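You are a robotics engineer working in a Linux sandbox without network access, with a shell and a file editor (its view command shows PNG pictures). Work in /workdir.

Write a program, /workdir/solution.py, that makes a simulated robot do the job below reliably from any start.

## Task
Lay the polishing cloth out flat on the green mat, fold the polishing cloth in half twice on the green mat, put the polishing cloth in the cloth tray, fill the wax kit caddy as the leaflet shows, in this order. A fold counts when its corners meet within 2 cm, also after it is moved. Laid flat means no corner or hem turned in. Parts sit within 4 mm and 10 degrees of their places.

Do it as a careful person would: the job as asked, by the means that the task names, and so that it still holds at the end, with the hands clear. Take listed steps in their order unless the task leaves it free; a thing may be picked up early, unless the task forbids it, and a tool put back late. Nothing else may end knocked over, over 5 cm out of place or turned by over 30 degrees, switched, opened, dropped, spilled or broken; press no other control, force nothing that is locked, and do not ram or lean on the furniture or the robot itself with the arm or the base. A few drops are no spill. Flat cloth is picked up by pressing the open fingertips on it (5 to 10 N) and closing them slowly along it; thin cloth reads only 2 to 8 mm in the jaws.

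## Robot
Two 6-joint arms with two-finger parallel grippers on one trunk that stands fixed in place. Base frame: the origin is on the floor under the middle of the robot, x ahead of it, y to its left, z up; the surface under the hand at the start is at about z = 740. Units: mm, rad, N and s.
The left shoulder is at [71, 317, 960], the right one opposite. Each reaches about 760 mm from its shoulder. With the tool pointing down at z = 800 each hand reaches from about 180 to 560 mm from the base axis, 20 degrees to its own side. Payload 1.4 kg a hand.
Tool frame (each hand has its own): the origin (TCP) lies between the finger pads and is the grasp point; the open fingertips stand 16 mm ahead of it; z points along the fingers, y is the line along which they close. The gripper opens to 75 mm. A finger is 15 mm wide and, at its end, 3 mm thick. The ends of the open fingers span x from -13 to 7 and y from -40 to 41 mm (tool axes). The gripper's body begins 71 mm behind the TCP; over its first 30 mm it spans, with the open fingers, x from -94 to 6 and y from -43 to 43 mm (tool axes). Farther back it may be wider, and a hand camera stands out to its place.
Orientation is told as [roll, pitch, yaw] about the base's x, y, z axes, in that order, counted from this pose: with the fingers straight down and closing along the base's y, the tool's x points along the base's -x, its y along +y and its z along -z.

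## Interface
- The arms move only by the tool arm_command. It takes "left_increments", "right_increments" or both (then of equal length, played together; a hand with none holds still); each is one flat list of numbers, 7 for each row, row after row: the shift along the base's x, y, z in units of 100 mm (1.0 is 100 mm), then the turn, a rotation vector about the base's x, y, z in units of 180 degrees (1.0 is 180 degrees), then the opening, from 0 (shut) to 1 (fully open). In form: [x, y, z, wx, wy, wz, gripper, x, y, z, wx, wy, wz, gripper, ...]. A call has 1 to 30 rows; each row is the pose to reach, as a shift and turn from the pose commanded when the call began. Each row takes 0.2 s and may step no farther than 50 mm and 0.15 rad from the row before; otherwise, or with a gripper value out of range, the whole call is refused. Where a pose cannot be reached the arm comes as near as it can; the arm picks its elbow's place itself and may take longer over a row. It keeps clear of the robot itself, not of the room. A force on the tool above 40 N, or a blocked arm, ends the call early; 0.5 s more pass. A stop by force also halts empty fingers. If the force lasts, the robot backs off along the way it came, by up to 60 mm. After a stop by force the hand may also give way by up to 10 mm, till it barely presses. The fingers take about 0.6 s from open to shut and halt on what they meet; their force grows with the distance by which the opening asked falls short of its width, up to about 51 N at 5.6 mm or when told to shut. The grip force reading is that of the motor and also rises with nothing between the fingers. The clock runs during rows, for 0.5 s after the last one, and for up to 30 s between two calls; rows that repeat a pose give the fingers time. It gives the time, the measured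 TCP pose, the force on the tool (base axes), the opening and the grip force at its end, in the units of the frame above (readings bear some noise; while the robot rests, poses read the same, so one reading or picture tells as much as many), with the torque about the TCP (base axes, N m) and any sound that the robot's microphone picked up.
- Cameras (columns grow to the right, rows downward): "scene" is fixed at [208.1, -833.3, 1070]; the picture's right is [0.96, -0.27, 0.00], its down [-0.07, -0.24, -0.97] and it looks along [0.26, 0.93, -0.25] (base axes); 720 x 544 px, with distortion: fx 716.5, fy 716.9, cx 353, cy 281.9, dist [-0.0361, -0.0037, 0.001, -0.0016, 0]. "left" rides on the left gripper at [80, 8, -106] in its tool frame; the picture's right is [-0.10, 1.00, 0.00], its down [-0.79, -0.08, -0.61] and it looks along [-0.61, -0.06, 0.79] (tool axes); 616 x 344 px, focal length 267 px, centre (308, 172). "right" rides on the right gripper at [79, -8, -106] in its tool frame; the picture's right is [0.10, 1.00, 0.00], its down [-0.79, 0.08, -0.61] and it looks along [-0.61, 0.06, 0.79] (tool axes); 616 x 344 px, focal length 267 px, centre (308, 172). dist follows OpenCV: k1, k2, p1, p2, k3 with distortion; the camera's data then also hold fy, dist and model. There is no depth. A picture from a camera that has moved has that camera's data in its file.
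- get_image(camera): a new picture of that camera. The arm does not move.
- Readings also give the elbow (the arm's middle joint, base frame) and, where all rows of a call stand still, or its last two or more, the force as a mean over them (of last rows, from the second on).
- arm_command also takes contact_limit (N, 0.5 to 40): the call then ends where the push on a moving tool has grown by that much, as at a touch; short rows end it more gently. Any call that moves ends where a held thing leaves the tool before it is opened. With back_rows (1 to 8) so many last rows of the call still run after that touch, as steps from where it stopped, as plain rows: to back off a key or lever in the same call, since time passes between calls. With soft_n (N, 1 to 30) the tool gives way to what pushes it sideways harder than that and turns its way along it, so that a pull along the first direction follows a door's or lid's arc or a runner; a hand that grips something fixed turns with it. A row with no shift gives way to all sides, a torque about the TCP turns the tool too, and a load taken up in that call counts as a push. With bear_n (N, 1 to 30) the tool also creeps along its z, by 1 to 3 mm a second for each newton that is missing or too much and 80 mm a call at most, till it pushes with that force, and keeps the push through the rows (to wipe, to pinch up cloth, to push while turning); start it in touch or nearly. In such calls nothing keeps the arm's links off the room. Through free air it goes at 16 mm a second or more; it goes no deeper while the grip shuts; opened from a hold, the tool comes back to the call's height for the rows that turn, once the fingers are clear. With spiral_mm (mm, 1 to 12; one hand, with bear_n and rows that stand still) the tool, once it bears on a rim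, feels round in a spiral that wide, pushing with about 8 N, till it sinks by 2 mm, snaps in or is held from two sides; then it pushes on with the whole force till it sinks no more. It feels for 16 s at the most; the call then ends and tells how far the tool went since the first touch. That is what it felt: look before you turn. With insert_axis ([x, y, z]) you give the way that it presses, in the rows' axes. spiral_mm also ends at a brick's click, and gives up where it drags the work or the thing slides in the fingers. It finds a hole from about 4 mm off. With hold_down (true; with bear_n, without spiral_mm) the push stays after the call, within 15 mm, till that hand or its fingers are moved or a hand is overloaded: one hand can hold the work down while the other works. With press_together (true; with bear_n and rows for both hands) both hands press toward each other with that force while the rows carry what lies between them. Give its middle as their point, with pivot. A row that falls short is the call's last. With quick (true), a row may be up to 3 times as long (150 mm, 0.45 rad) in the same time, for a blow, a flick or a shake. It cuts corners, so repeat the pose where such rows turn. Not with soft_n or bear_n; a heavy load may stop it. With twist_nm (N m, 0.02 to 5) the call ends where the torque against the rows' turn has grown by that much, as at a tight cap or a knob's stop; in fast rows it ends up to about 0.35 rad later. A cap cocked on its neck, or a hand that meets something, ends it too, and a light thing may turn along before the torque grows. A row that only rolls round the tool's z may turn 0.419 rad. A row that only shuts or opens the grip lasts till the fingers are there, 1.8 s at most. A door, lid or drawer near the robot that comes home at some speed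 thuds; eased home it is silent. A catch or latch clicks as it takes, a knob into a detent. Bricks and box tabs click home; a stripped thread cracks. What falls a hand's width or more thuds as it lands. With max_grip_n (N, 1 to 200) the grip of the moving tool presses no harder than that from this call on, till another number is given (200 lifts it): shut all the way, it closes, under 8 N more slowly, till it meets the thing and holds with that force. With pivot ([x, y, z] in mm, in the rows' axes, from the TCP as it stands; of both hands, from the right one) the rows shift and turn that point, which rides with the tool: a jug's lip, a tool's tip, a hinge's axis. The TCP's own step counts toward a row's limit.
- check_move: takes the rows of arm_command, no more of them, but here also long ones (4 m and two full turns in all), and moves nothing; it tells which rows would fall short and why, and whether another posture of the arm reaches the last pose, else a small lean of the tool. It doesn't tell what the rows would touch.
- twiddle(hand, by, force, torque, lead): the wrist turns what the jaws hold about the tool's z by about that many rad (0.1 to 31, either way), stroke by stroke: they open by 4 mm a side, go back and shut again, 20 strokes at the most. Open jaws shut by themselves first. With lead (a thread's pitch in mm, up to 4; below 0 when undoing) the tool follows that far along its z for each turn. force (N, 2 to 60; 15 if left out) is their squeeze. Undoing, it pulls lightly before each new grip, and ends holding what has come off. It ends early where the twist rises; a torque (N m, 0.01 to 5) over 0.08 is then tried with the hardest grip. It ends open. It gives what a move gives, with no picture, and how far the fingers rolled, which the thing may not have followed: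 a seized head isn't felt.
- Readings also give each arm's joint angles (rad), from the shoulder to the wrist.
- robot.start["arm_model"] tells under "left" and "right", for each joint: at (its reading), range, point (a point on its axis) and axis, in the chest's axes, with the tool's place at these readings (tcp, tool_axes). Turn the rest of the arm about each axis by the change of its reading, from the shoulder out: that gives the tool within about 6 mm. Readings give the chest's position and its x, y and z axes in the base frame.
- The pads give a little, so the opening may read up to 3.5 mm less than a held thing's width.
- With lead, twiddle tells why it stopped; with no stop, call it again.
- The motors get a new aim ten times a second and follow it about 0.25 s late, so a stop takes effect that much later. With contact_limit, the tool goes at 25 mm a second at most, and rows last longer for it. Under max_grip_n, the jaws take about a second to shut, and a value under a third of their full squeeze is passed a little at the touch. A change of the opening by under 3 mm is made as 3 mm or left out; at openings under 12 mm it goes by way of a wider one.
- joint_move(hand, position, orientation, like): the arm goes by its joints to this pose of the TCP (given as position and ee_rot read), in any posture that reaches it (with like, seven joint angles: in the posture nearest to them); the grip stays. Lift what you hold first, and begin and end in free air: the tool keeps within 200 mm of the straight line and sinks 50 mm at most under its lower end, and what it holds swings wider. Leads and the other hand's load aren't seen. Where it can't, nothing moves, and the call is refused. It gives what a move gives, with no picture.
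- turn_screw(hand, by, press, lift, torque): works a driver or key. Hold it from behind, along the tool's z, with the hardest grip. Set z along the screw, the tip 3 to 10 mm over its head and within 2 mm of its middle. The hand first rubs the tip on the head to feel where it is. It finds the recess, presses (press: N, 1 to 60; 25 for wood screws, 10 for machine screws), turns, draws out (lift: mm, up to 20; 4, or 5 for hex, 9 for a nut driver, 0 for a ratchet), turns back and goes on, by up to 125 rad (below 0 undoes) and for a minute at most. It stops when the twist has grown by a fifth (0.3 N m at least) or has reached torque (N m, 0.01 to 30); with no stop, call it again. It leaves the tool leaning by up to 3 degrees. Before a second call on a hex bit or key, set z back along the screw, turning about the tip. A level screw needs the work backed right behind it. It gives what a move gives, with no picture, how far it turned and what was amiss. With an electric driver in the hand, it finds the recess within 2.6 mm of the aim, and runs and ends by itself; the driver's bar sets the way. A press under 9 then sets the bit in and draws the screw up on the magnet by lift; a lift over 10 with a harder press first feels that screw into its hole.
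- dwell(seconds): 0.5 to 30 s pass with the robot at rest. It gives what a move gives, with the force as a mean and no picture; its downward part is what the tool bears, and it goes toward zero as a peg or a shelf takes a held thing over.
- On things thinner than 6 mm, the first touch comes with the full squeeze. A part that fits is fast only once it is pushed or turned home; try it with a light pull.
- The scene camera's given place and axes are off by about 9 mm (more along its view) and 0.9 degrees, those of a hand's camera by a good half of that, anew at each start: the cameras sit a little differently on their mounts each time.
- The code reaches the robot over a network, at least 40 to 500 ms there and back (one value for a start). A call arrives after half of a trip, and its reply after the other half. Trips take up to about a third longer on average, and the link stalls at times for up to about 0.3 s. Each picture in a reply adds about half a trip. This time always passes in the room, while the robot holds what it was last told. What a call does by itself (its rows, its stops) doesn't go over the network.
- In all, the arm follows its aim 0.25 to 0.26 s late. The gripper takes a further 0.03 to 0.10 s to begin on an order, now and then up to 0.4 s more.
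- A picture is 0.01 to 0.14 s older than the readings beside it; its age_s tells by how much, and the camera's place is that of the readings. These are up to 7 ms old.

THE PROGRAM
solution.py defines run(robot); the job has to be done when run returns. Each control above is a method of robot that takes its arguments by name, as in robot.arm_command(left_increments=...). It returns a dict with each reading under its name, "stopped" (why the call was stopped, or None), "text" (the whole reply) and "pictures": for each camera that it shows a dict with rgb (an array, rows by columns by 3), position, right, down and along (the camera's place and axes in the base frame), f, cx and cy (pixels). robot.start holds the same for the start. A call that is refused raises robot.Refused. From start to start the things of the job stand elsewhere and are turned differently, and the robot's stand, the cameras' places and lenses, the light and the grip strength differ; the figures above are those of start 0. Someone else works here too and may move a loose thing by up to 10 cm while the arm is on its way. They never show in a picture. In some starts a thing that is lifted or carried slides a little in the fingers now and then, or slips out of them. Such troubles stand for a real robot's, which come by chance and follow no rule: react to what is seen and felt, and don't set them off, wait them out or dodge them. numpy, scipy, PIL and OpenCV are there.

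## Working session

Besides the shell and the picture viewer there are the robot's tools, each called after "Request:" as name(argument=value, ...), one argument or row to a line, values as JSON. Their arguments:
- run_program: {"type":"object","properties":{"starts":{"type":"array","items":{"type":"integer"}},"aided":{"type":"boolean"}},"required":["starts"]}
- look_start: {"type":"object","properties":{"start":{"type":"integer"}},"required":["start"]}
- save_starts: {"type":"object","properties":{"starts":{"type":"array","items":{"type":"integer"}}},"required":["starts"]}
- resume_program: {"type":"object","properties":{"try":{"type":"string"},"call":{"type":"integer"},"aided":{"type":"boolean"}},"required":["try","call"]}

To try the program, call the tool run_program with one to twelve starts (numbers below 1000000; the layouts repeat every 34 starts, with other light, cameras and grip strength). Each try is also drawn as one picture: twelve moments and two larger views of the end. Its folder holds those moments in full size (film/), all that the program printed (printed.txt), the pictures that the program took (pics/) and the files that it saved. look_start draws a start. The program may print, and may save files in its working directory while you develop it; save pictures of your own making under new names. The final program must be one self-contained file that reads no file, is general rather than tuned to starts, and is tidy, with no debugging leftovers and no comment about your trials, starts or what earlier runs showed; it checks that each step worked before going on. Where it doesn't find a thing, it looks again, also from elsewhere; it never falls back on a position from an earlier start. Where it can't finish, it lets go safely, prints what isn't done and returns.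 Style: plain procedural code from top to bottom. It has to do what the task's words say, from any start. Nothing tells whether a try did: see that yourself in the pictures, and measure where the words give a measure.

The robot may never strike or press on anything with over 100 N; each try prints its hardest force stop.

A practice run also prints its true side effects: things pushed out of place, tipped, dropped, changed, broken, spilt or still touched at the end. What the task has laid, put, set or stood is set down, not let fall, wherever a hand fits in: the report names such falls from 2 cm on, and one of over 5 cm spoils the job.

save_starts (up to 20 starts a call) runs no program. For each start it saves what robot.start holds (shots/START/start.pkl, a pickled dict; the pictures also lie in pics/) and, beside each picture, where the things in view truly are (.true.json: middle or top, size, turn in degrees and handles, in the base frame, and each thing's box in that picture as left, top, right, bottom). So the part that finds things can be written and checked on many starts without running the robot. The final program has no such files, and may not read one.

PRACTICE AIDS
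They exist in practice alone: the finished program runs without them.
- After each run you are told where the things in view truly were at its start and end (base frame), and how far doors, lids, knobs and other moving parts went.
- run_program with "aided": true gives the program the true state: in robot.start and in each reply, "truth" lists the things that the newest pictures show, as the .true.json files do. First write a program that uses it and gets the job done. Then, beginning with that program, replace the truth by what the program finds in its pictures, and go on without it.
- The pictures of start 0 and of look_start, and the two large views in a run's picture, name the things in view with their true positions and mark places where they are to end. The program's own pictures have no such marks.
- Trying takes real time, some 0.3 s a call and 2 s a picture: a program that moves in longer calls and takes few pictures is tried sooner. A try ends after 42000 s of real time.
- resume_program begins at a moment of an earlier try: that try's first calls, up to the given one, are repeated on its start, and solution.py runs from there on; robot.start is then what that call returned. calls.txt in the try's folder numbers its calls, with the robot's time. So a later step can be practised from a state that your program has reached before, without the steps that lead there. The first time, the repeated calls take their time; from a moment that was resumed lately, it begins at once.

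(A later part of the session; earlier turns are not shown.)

Request:
run_program(
  starts=[0,1,2,3,4,5,6,7,9,12,22,27],
  aided=true,
)

```text
start 0: the program ran to its end; ended at 491 s after 317 calls; force stops 0; side effects: none; picture: runs/017_start0/film.png
truly, at the start (base frame, mm): polishing cloth middle [389.0, 99.0, 767.0], its own corners [[392.0, 162.0, 744.0], [471.0, 117.0, 750.0], [313.0, 26.0, 744.0], [366.0, 171.0, 752.0]], 24% lying open; green mat top [440.0, 100.0, 743.0], turned -90.0 degrees; tray top [440.0, -255.0, 744.0], turned -90.0 degrees; wax kit caddy middle [607.0, 544.0, 755.0], turned 47.0 degrees; polish bottle middle [419.0, 408.0, 797.0], turned 140.0 degrees; glass rinse bottle middle [284.0, 472.0, 795.0], turned 106.0 degrees; tire gel bottle middle [330.0, 388.0, 790.0], turned 35.0 degrees; detailing brush middle [695.0, 348.0, 806.0], turned -95.0 degrees; car wax tin middle [353.0, 685.0, 763.0], turned -129.0 degrees; buffing pad middle [408.0, 509.0, 767.0], turned -121.0 degrees; waxing pad middle [514.0, 367.0, 767.0], turned -111.0 degrees; cloth tray middle [440.0, -255.0, 754.0], turned -90.0 degrees
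truly, at the end (base frame, mm): polishing cloth middle [415.0, 95.0, 746.0], its own corners [[472.0, 281.0, 744.0], [497.0, -75.0, 744.0], [461.0, -88.0, 747.0], [480.0, 261.0, 757.0]], 52% lying open; green mat top [440.0, 100.0, 743.0], turned -90.0 degrees; tray top [440.0, -255.0, 744.0], turned -90.0 degrees; wax kit caddy middle [607.0, 544.0, 755.0], turned 47.0 degrees; polish bottle middle [419.0, 408.0, 797.0], turned 140.0 degrees; glass rinse bottle middle [284.0, 472.0, 795.0], turned 106.0 degrees; tire gel bottle middle [330.0, 388.0, 790.0], turned 35.0 degrees; detailing brush middle [695.0, 348.0, 806.0], turned -95.0 degrees; car wax tin middle [353.0, 685.0, 763.0], turned -129.0 degrees; buffing pad middle [408.0, 509.0, 767.0], turned -121.0 degrees; waxing pad middle [514.0, 367.0, 767.0], turned -111.0 degrees; leaflet middle [787.0, 81.0, 873.0], turned -79.0 degrees; cloth tray middle [440.0, -255.0, 754.0], turned -90.0 degrees

start 1: the program ran to its end; ended at 495 s after 240 calls; force stops 0; side effects: none; picture: runs/017_start1/film.png
truly, at the start (base frame, mm): polishing cloth middle [450.0, -166.0, 762.0], its own corners [[504.0, -107.0, 744.0], [541.0, -196.0, 750.0], [363.0, -160.0, 744.0], [467.0, -101.0, 745.0]], 25% lying open; green mat top [490.0, -200.0, 743.0], turned -90.0 degrees; tray top [490.0, -555.0, 744.0], turned -90.0 degrees; wax kit caddy middle [592.0, 177.0, 755.0], turned -96.0 degrees; polish bottle middle [457.0, 300.0, 797.0], turned -69.0 degrees; glass rinse bottle middle [369.0, 351.0, 795.0], turned 49.0 degrees; tire gel bottle middle [722.0, 157.0, 790.0], turned -87.0 degrees; detailing brush middle [722.0, 75.0, 806.0], turned -99.0 degrees; car wax tin middle [411.0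, 77.0, 763.0], turned -35.0 degrees; buffing pad middle [435.0, 218.0, 767.0], turned 82.0 degrees; waxing pad middle [362.0, 187.0, 767.0], turned -89.0 degrees; cloth tray middle [490.0, -555.0, 754.0], turned -90.0 degrees
truly, at the end (base frame, mm): polishing cloth middle [470.0, -246.0, 752.0], its own corners [[306.0, -149.0, 750.0], [615.0, -123.0, 744.0], [593.0, -281.0, 747.0], [319.0, -329.0, 744.0]], 63% lying open; green mat top [490.0, -200.0, 743.0], turned -90.0 degrees; tray top [490.0, -555.0, 744.0], turned -90.0 degrees; wax kit caddy middle [592.0, 177.0, 755.0], turned -96.0 degrees; polish bottle middle [457.0, 300.0, 797.0], turned -69.0 degrees; glass rinse bottle middle [369.0, 351.0, 795.0], turned 49.0 degrees; tire gel bottle middle [722.0, 157.0, 790.0], turned -87.0 degrees; detailing brush middle [722.0, 75.0, 806.0], turned -99.0 degrees; car wax tin middle [411.0, 77.0, 763.0], turned -35.0 degrees; buffing pad middle [435.0, 218.0, 767.0], turned 82.0 degrees; waxing pad middle [362.0, 187.0, 767.0], turned -89.0 degrees; cloth tray middle [490.0, -555.0, 754.0], turned -90.0 degrees

start 2: the program ran to its end; ended at 436 s after 251 calls; force stops 0; side effects: none; picture: runs/017_start2/film.png
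truly, at the start (base frame, mm): polishing cloth middle [360.0, 182.0, 764.0], its own corners [[393.0, 230.0, 744.0], [458.0, 163.0, 760.0], [283.0, 141.0, 744.0], [343.0, 256.0, 744.0]], 27% lying open; green mat top [340.0, 150.0, 743.0], turned -90.0 degrees; tray top [340.0, -205.0, 744.0], turned -90.0 degrees; wax kit caddy middle [515.0, 562.0, 755.0], turned -155.0 degrees; polish bottle middle [380.0, 406.0, 797.0], turned 110.0 degrees; glass rinse bottle middle [315.0, 476.0, 795.0], turned -69.0 degrees; tire gel bottle middle [331.0, 599.0, 790.0], turned -42.0 degrees; detailing brush middle [576.0, 393.0, 806.0], turned -101.0 degrees; car wax tin middle [240.0, 410.0, 763.0], turned -86.0 degrees; buffing pad middle [251.0, 607.0, 767.0], turned 155.0 degrees; waxing pad middle [205.0, 516.0, 767.0], turned -77.0 degrees; cloth tray middle [340.0, -205.0, 754.0], turned -90.0 degrees; leaflet middle [665.0, 89.0, 873.0], turned -93.0 degrees
truly, at the end (base frame, mm): polishing cloth middle [359.0, 148.0, 752.0], its own corners [[446.0, 207.0, 744.0], [461.0, -8.0, 752.0], [256.0, -9.0, 760.0], [211.0, 242.0, 752.0]], 61% lying open; green mat top [340.0, 150.0, 743.0], turned -90.0 degrees; tray top [340.0, -205.0, 744.0], turned -90.0 degrees; wax kit caddy middle [515.0, 562.0, 755.0], turned -155.0 degrees; polish bottle middle [380.0, 406.0, 797.0], turned 110.0 degrees; glass rinse bottle middle [315.0, 476.0, 795.0], turned -69.0 degrees; tire gel bottle middle [331.0, 599.0, 790.0], turned -42.0 degrees; detailing brush middle [576.0, 393.0, 806.0], turned -101.0 degrees; car wax tin middle [240.0, 410.0, 763.0], turned -86.0 degrees; buffing pad middle [251.0, 607.0, 767.0], turned 155.0 degrees; waxing pad middle [205.0, 516.0, 767.0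], turned -77.0 degrees; leaflet middle [665.0, 89.0, 873.0], turned -93.0 degrees; cloth tray middle [340.0, -205.0, 754.0], turned -90.0 degrees

start 3: the program ran to its end; ended at 501 s after 244 calls; force stops 2, the hardest at 40 N; side effects: none; picture: runs/017_start3/film.png
truly, at the start (base frame, mm): polishing cloth middle [461.0, 136.0, 765.0], its own corners [[501.0, 185.0, 744.0], [548.0, 113.0, 752.0], [355.0, 112.0, 744.0], [479.0, 203.0, 761.0]], 25% lying open; green mat top [440.0, 150.0, 743.0], turned -90.0 degrees; tray top [440.0, -205.0, 744.0], turned -90.0 degrees; wax kit caddy middle [543.0, 599.0, 755.0], turned 85.0 degrees; polish bottle middle [718.0, 475.0, 797.0], turned -14.0 degrees; glass rinse bottle middle [418.0, 590.0, 795.0], turned -120.0 degrees; tire gel bottle middle [524.0, 403.0, 790.0], turned 97.0 degrees; detailing brush middle [611.0, 412.0, 806.0], turned -85.0 degrees; car wax tin middle [282.0, 429.0, 763.0], turned -79.0 degrees; buffing pad middle [313.0, 587.0, 767.0], turned 23.0 degrees; waxing pad middle [310.0, 513.0, 767.0], turned -75.0 degrees; cloth tray middle [440.0, -205.0, 754.0], turned -90.0 degrees
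truly, at the end (base frame, mm): polishing cloth middle [476.0, 192.0, 749.0], its own corners [[384.0, 317.0, 754.0], [294.0, 107.0, 760.0], [551.0, -8.0, 751.0], [667.0, 282.0, 741.0]], 74% lying open; green mat top [440.0, 150.0, 743.0], turned -90.0 degrees; tray top [440.0, -205.0, 744.0], turned -90.0 degrees; wax kit caddy middle [543.0, 599.0, 755.0], turned 85.0 degrees; polish bottle middle [718.0, 475.0, 797.0], turned -14.0 degrees; glass rinse bottle middle [418.0, 590.0, 795.0], turned -120.0 degrees; tire gel bottle middle [524.0, 403.0, 790.0], turned 97.0 degrees; detailing brush middle [611.0, 412.0, 806.0], turned -85.0 degrees; car wax tin middle [282.0, 429.0, 763.0], turned -79.0 degrees; buffing pad middle [313.0, 587.0, 767.0], turned 23.0 degrees; waxing pad middle [310.0, 513.0, 767.0], turned -75.0 degrees; drying block middle [611.0, 412.0, 755.0], turned -85.0 degrees; cloth tray middle [440.0, -205.0, 754.0], turned -90.0 degrees

start 4: the program ran to its end; ended at 406 s after 227 calls; force stops 0; side effects: none; picture: runs/017_start4/film.png
truly, at the start (base frame, mm): polishing cloth middle [337.0, -153.0, 762.0], its own corners [[360.0, -83.0, 744.0], [425.0, -150.0, 751.0], [248.0, -175.0, 744.0], [312.0, -76.0, 744.0]], 24% lying open; green mat top [390.0, -100.0, 743.0], turned -90.0 degrees; tray top [390.0, -455.0, 744.0], turned -90.0 degrees; wax kit caddy middle [534.0, 318.0, 755.0], turned 103.0 degrees; polish bottle middle [380.0, 207.0, 797.0], turned 167.0 degrees; glass rinse bottle middle [318.0, 456.0, 795.0], turned 12.0 degrees; tire gel bottle middle [479.0, 145.0, 790.0], turned 3.0 degrees; detailing brush middle [617.0, 118.0, 806.0], turned -89.0 degrees; car wax tin middle [289.0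, 181.0, 763.0], turned -95.0 degrees; buffing pad middle [256.0, 255.0, 767.0], turned 77.0 degrees; waxing pad middle [261.0, 346.0, 767.0], turned -127.0 degrees; drying block middle [617.0, 118.0, 755.0], turned -89.0 degrees; cloth tray middle [390.0, -455.0, 754.0], turned -90.0 degrees
truly, at the end (base frame, mm): polishing cloth middle [550.0, -118.0, 749.0], its own corners [[393.0, 4.0, 744.0], [432.0, -197.0, 746.0], [603.0, -282.0, 750.0], [606.0, 15.0, 744.0]], 55% lying open; green mat top [390.0, -100.0, 743.0], turned -90.0 degrees; tray top [390.0, -455.0, 744.0], turned -90.0 degrees; wax kit caddy middle [534.0, 318.0, 755.0], turned 103.0 degrees; polish bottle middle [380.0, 207.0, 797.0], turned 167.0 degrees; glass rinse bottle middle [318.0, 456.0, 795.0], turned 12.0 degrees; tire gel bottle middle [479.0, 145.0, 790.0], turned 3.0 degrees; detailing brush middle [617.0, 118.0, 806.0], turned -89.0 degrees; car wax tin middle [289.0, 181.0, 763.0], turned -95.0 degrees; buffing pad middle [256.0, 255.0, 767.0], turned 77.0 degrees; waxing pad middle [261.0, 346.0, 767.0], turned -127.0 degrees; drying block middle [617.0, 118.0, 755.0], turned -89.0 degrees

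start 5: the program ran to its end; ended at 388 s after 247 calls; force stops 0; side effects: none; picture: runs/017_start5/film.png
truly, at the start (base frame, mm): polishing cloth middle [392.0, 108.0, 764.0], its own corners [[403.0, 176.0, 746.0], [485.0, 132.0, 750.0], [333.0, 54.0, 744.0], [378.0, 186.0, 746.0]], 26% lying open; green mat top [390.0, 100.0, 743.0], turned -90.0 degrees; tray top [390.0, -255.0, 744.0], turned -90.0 degrees; wax kit caddy middle [490.0, 491.0, 755.0], turned -90.0 degrees; polish bottle middle [371.0, 427.0, 797.0], turned -96.0 degrees; glass rinse bottle middle [369.0, 361.0, 795.0], turned 114.0 degrees; tire gel bottle middle [314.0, 484.0, 790.0], turned -84.0 degrees; detailing brush middle [652.0, 375.0, 806.0], turned -98.0 degrees; car wax tin middle [276.0, 388.0, 763.0], turned 148.0 degrees; buffing pad middle [371.0, 590.0, 767.0], turned 158.0 degrees; waxing pad middle [286.0, 560.0, 767.0], turned -135.0 degrees; cloth tray middle [390.0, -255.0, 754.0], turned -90.0 degrees
truly, at the end (base frame, mm): polishing cloth middle [431.0, 76.0, 745.0], its own corners [[586.0, 241.0, 741.0], [252.0, 198.0, 747.0], [275.0, -94.0, 745.0], [618.0, -36.0, 759.0]], 98% lying open; green mat top [390.0, 100.0, 743.0], turned -90.0 degrees; tray top [390.0, -255.0, 744.0], turned -90.0 degrees; wax kit caddy middle [490.0, 491.0, 755.0], turned -90.0 degrees; polish bottle middle [371.0, 427.0, 797.0], turned -96.0 degrees; glass rinse bottle middle [371.0, 361.0, 795.0], turned 114.0 degrees; tire gel bottle middle [314.0, 484.0, 790.0], turned -84.0 degrees; detailing brush middle [652.0, 375.0, 806.0], turned -98.0 degrees; car wax tin middle [276.0, 388.0, 763.0], turned 148.0 degrees; waxing pad middle [286.0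, 560.0, 767.0], turned -135.0 degrees; cloth tray middle [390.0, -255.0, 754.0], turned -90.0 degrees

start 6: the program ran to its end; ended at 414 s after 242 calls; force stops 0; side effects: none; picture: runs/017_start6/film.png
truly, at the start (base frame, mm): polishing cloth middle [341.0, 68.0, 762.0], its own corners [[376.0, 119.0, 744.0], [446.0, 52.0, 758.0], [257.0, 36.0, 744.0], [318.0, 134.0, 744.0]], 24% lying open; green mat top [340.0, 0.0, 743.0], turned -90.0 degrees; tray top [340.0, -355.0, 744.0], turned -90.0 degrees; wax kit caddy middle [447.0, 417.0, 755.0], turned 81.0 degrees; polish bottle middle [314.0, 347.0, 797.0], turned -54.0 degrees; glass rinse bottle middle [210.0, 431.0, 795.0], turned 132.0 degrees; tire gel bottle middle [319.0, 425.0, 790.0], turned 40.0 degrees; detailing brush middle [576.0, 262.0, 806.0], turned -82.0 degrees; car wax tin middle [225.0, 275.0, 763.0], turned -117.0 degrees; buffing pad middle [320.0, 574.0, 767.0], turned -76.0 degrees; waxing pad middle [177.0, 361.0, 767.0], turned -74.0 degrees; cloth tray middle [340.0, -355.0, 754.0], turned -90.0 degrees; drying block middle [576.0, 262.0, 755.0], turned -82.0 degrees
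truly, at the end (base frame, mm): polishing cloth middle [343.0, 31.0, 754.0], its own corners [[340.0, 211.0, 745.0], [354.0, -47.0, 744.0], [407.0, -150.0, 744.0], [418.0, -27.0, 744.0]], 36% lying open; tray top [340.0, -355.0, 744.0], turned -90.0 degrees; wax kit caddy middle [447.0, 417.0, 755.0], turned 81.0 degrees; polish bottle middle [314.0, 347.0, 797.0], turned -54.0 degrees; glass rinse bottle middle [210.0, 431.0, 795.0], turned 132.0 degrees; tire gel bottle middle [319.0, 425.0, 790.0], turned 40.0 degrees; detailing brush middle [576.0, 262.0, 806.0], turned -82.0 degrees; car wax tin middle [225.0, 275.0, 763.0], turned -117.0 degrees; buffing pad middle [320.0, 574.0, 767.0], turned -76.0 degrees; waxing pad middle [177.0, 361.0, 767.0], turned -74.0 degrees; leaflet middle [721.0, -29.0, 873.0], turned -100.0 degrees; cloth tray middle [340.0, -355.0, 754.0], turned -90.0 degrees

start 7: the program ran to its end; ended at 403 s after 222 calls; force stops 0; side effects: none; picture: runs/017_start7/film.png
truly, at the start (base frame, mm): polishing cloth middle [418.0, 170.0, 760.0], its own corners [[464.0, 241.0, 744.0], [524.0, 157.0, 772.0], [326.0, 135.0, 744.0], [382.0, 237.0, 744.0]], 24% lying open; green mat top [440.0, 150.0, 743.0], turned -90.0 degrees; tray top [440.0, -205.0, 744.0], turned -90.0 degrees; wax kit caddy middle [528.0, 525.0, 755.0], turned -98.0 degrees; polish bottle middle [676.0, 562.0, 797.0], turned 71.0 degrees; glass rinse bottle middle [393.0, 539.0, 795.0], turned -167.0 degrees; tire gel bottle middle [262.0, 670.0, 790.0], turned 96.0 degrees; detailing brush middle [689.0, 409.0, 806.0], turned -112.0 degrees; car wax tin middle [319.0, 425.0, 763.0], turned 47.0 degrees; buffing pad middle [323.0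, 620.0, 767.0], turned 86.0 degrees; waxing pad middle [313.0, 508.0, 767.0], turned -93.0 degrees; cloth tray middle [440.0, -205.0, 754.0], turned -90.0 degrees
truly, at the end (base frame, mm): polishing cloth middle [379.0, 167.0, 752.0], its own corners [[397.0, 182.0, 744.0], [418.0, -38.0, 758.0], [390.0, 94.0, 745.0], [336.0, 386.0, 745.0]], 55% lying open; green mat top [440.0, 150.0, 743.0], turned -90.0 degrees; tray top [440.0, -205.0, 744.0], turned -90.0 degrees; wax kit caddy middle [528.0, 525.0, 755.0], turned -98.0 degrees; polish bottle middle [676.0, 562.0, 797.0], turned 71.0 degrees; glass rinse bottle middle [393.0, 539.0, 795.0], turned -167.0 degrees; tire gel bottle middle [262.0, 670.0, 790.0], turned 96.0 degrees; detailing brush middle [689.0, 409.0, 806.0], turned -112.0 degrees; car wax tin middle [319.0, 425.0, 763.0], turned 47.0 degrees; buffing pad middle [323.0, 620.0, 767.0], turned 86.0 degrees; waxing pad middle [313.0, 508.0, 767.0], turned -93.0 degrees; drying block middle [689.0, 409.0, 755.0], turned -112.0 degrees

start 9: the program ran to its end; ended at 473 s after 244 calls; force stops 1, the hardest at 40 N; side effects: none; picture: runs/017_start9/film.png
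truly, at the start (base frame, mm): polishing cloth middle [438.0, 32.0, 762.0], its own corners [[487.0, 84.0, 744.0], [531.0, 5.0, 750.0], [352.0, 22.0, 744.0], [467.0, 112.0, 745.0]], 28% lying open; green mat top [440.0, 0.0, 743.0], turned -90.0 degrees; tray top [440.0, -355.0, 744.0], turned -90.0 degrees; wax kit caddy middle [600.0, 385.0, 755.0], turned 9.0 degrees; polish bottle middle [639.0, 75.0, 797.0], turned -17.0 degrees; glass rinse bottle middle [409.0, 434.0, 795.0], turned -153.0 degrees; tire gel bottle middle [395.0, 374.0, 790.0], turned -83.0 degrees; detailing brush middle [589.0, 256.0, 806.0], turned -91.0 degrees; car wax tin middle [407.0, 282.0, 763.0], turned -174.0 degrees; buffing pad middle [359.0, 531.0, 767.0], turned -110.0 degrees; waxing pad middle [321.0, 321.0, 767.0], turned 113.0 degrees; drying block middle [589.0, 256.0, 755.0], turned -91.0 degrees; cloth tray middle [440.0, -355.0, 754.0], turned -90.0 degrees
truly, at the end (base frame, mm): polishing cloth middle [390.0, -39.0, 753.0], its own corners [[414.0, -58.0, 746.0], [373.0, -241.0, 756.0], [456.0, -135.0, 744.0], [336.0, 182.0, 755.0]], 49% lying open; tray top [440.0, -355.0, 744.0], turned -90.0 degrees; wax kit caddy middle [600.0, 385.0, 755.0], turned 9.0 degrees; polish bottle middle [639.0, 75.0, 797.0], turned -17.0 degrees; glass rinse bottle middle [409.0, 434.0, 795.0], turned -153.0 degrees; tire gel bottle middle [395.0, 374.0, 790.0], turned -83.0 degrees; detailing brush middle [589.0, 256.0, 806.0], turned -91.0 degrees; car wax tin middle [407.0, 282.0, 763.0], turned -174.0 degrees; buffing pad middle [359.0, 531.0, 767.0], turned -110.0 degrees; waxing pad middle [321.0, 321.0, 767.0], turned 113.0 degrees; leaflet middle [816.0, -16.0, 873.0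], turned -99.0 degrees; drying block middle [589.0, 256.0, 755.0], turned -91.0 degrees

start 12: the program ran to its end; ended at 425 s after 249 calls; force stops 0; side effects: none; picture: runs/017_start12/film.png
truly, at the start (base frame, mm): polishing cloth middle [457.0, -191.0, 763.0], its own corners [[481.0, -133.0, 744.0], [550.0, -188.0, 753.0], [380.0, -238.0, 752.0], [435.0, -118.0, 744.0]], 27% lying open; green mat top [440.0, -150.0, 743.0], turned -90.0 degrees; tray top [440.0, -505.0, 744.0], turned -90.0 degrees; wax kit caddy middle [542.0, 205.0, 755.0], turned -92.0 degrees; polish bottle middle [393.0, 131.0, 797.0], turned 130.0 degrees; glass rinse bottle middle [499.0, 372.0, 795.0], turned -47.0 degrees; tire gel bottle middle [432.0, 261.0, 790.0], turned -68.0 degrees; detailing brush middle [665.0, 164.0, 806.0], turned -88.0 degrees; car wax tin middle [284.0, 114.0, 763.0], turned -74.0 degrees; buffing pad middle [426.0, 362.0, 767.0], turned 93.0 degrees; waxing pad middle [308.0, 233.0, 767.0], turned 11.0 degrees
truly, at the end (base frame, mm): polishing cloth middle [483.0, -163.0, 746.0], its own corners [[588.0, -344.0, 744.0], [637.0, -9.0, 755.0], [343.0, 13.0, 744.0], [340.0, -276.0, 749.0]], 85% lying open; green mat top [440.0, -150.0, 743.0], turned -90.0 degrees; tray top [440.0, -505.0, 744.0], turned -90.0 degrees; wax kit caddy middle [542.0, 205.0, 755.0], turned -92.0 degrees; polish bottle middle [393.0, 131.0, 797.0], turned 130.0 degrees; glass rinse bottle middle [499.0, 372.0, 795.0], turned -47.0 degrees; tire gel bottle middle [432.0, 261.0, 790.0], turned -68.0 degrees; detailing brush middle [665.0, 164.0, 806.0], turned -88.0 degrees; car wax tin middle [284.0, 114.0, 763.0], turned -74.0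 degrees; buffing pad middle [426.0, 362.0, 767.0], turned 93.0 degrees; waxing pad middle [308.0, 233.0, 767.0], turned 11.0 degrees; leaflet middle [752.0, -164.0, 873.0], turned -94.0 degrees

start 22: the program ran to its end; ended at 393 s after 237 calls; force stops 0; side effects: none; picture: runs/017_start22/film.png
truly, at the start (base frame, mm): polishing cloth middle [421.0, 269.0, 761.0], its own corners [[453.0, 328.0, 744.0], [526.0, 259.0, 755.0], [322.0, 226.0, 744.0], [386.0, 346.0, 744.0]], 25% lying open; green mat top [440.0, 250.0, 743.0], turned -90.0 degrees; tray top [440.0, -105.0, 744.0], turned -90.0 degrees; wax kit caddy middle [523.0, 600.0, 755.0], turned -84.0 degrees; polish bottle middle [328.0, 576.0, 797.0], turned 75.0 degrees; glass rinse bottle middle [366.0, 686.0, 795.0], turned -177.0 degrees; tire gel bottle middle [395.0, 537.0, 790.0], turned 39.0 degrees; detailing brush middle [674.0, 400.0, 806.0], turned -107.0 degrees; car wax tin middle [450.0, 796.0, 763.0], turned -177.0 degrees; buffing pad middle [294.0, 656.0, 767.0], turned -65.0 degrees; waxing pad middle [328.0, 779.0, 767.0], turned 32.0 degrees; cloth tray middle [440.0, -105.0, 754.0], turned -90.0 degrees
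truly, at the end (base frame, mm): polishing cloth middle [497.0, 243.0, 750.0], its own corners [[359.0, 199.0, 744.0], [552.0, 452.0, 745.0], [357.0, 296.0, 749.0], [554.0, 31.0, 765.0]], 50% lying open; green mat top [440.0, 250.0, 743.0], turned -90.0 degrees; tray top [440.0, -105.0, 744.0], turned -90.0 degrees; wax kit caddy middle [523.0, 600.0, 755.0], turned -84.0 degrees; polish bottle middle [328.0, 576.0, 797.0], turned 75.0 degrees; glass rinse bottle middle [366.0, 686.0, 795.0], turned -177.0 degrees; tire gel bottle middle [395.0, 537.0, 790.0], turned 39.0 degrees; detailing brush middle [674.0, 400.0, 806.0], turned -107.0 degrees; car wax tin middle [450.0, 796.0, 763.0], turned -177.0 degrees; buffing pad middle [294.0, 656.0, 767.0], turned -65.0 degrees; waxing pad middle [328.0, 779.0, 767.0], turned 32.0 degrees; cloth tray middle [440.0, -105.0, 754.0], turned -90.0 degrees

start 27: the program ran to its end; ended at 413 s after 245 calls; force stops 0; side effects: none; picture: runs/017_start27/film.png
truly, at the start (base frame, mm): polishing cloth middle [460.0, 42.0, 763.0], its own corners [[501.0, 97.0, 744.0], [550.0, 19.0, 753.0], [366.0, 30.0, 744.0], [478.0, 117.0, 744.0]], 25% lying open; green mat top [490.0, 0.0, 743.0], turned -90.0 degrees; tray top [490.0, -355.0, 744.0], turned -90.0 degrees; wax kit caddy middle [665.0, 468.0, 755.0], turned -125.0 degrees; polish bottle middle [344.0, 302.0, 797.0], turned -160.0 degrees; glass rinse bottle middle [428.0, 270.0, 795.0], turned 48.0 degrees; tire gel bottle middle [618.0, 254.0, 790.0], turned 109.0 degrees; detailing brush middle [754.0, 264.0, 806.0], turned -83.0 degrees; car wax tin middle [506.0, 277.0, 763.0], turned 74.0 degrees; buffing pad middle [373.0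, 409.0, 767.0], turned 80.0 degrees; waxing pad middle [411.0, 548.0, 767.0], turned 7.0 degrees
truly, at the end (base frame, mm): polishing cloth middle [455.0, -26.0, 753.0], its own corners [[390.0, 207.0, 748.0], [480.0, -108.0, 744.0], [454.0, -241.0, 764.0], [475.0, -39.0, 744.0]], 36% lying open; green mat top [490.0, 0.0, 743.0], turned -90.0 degrees; tray top [490.0, -355.0, 744.0], turned -90.0 degrees; wax kit caddy middle [665.0, 468.0, 755.0], turned -125.0 degrees; polish bottle middle [344.0, 302.0, 797.0], turned -160.0 degrees; glass rinse bottle middle [428.0, 270.0, 795.0], turned 48.0 degrees; tire gel bottle middle [618.0, 254.0, 790.0], turned 109.0 degrees; detailing brush middle [754.0, 264.0, 806.0], turned -83.0 degrees; car wax tin middle [506.0, 277.0, 763.0], turned 74.0 degrees; buffing pad middle [373.0, 409.0, 767.0], turned 80.0 degrees; waxing pad middle [411.0, 548.0, 767.0], turned 7.0 degrees
```

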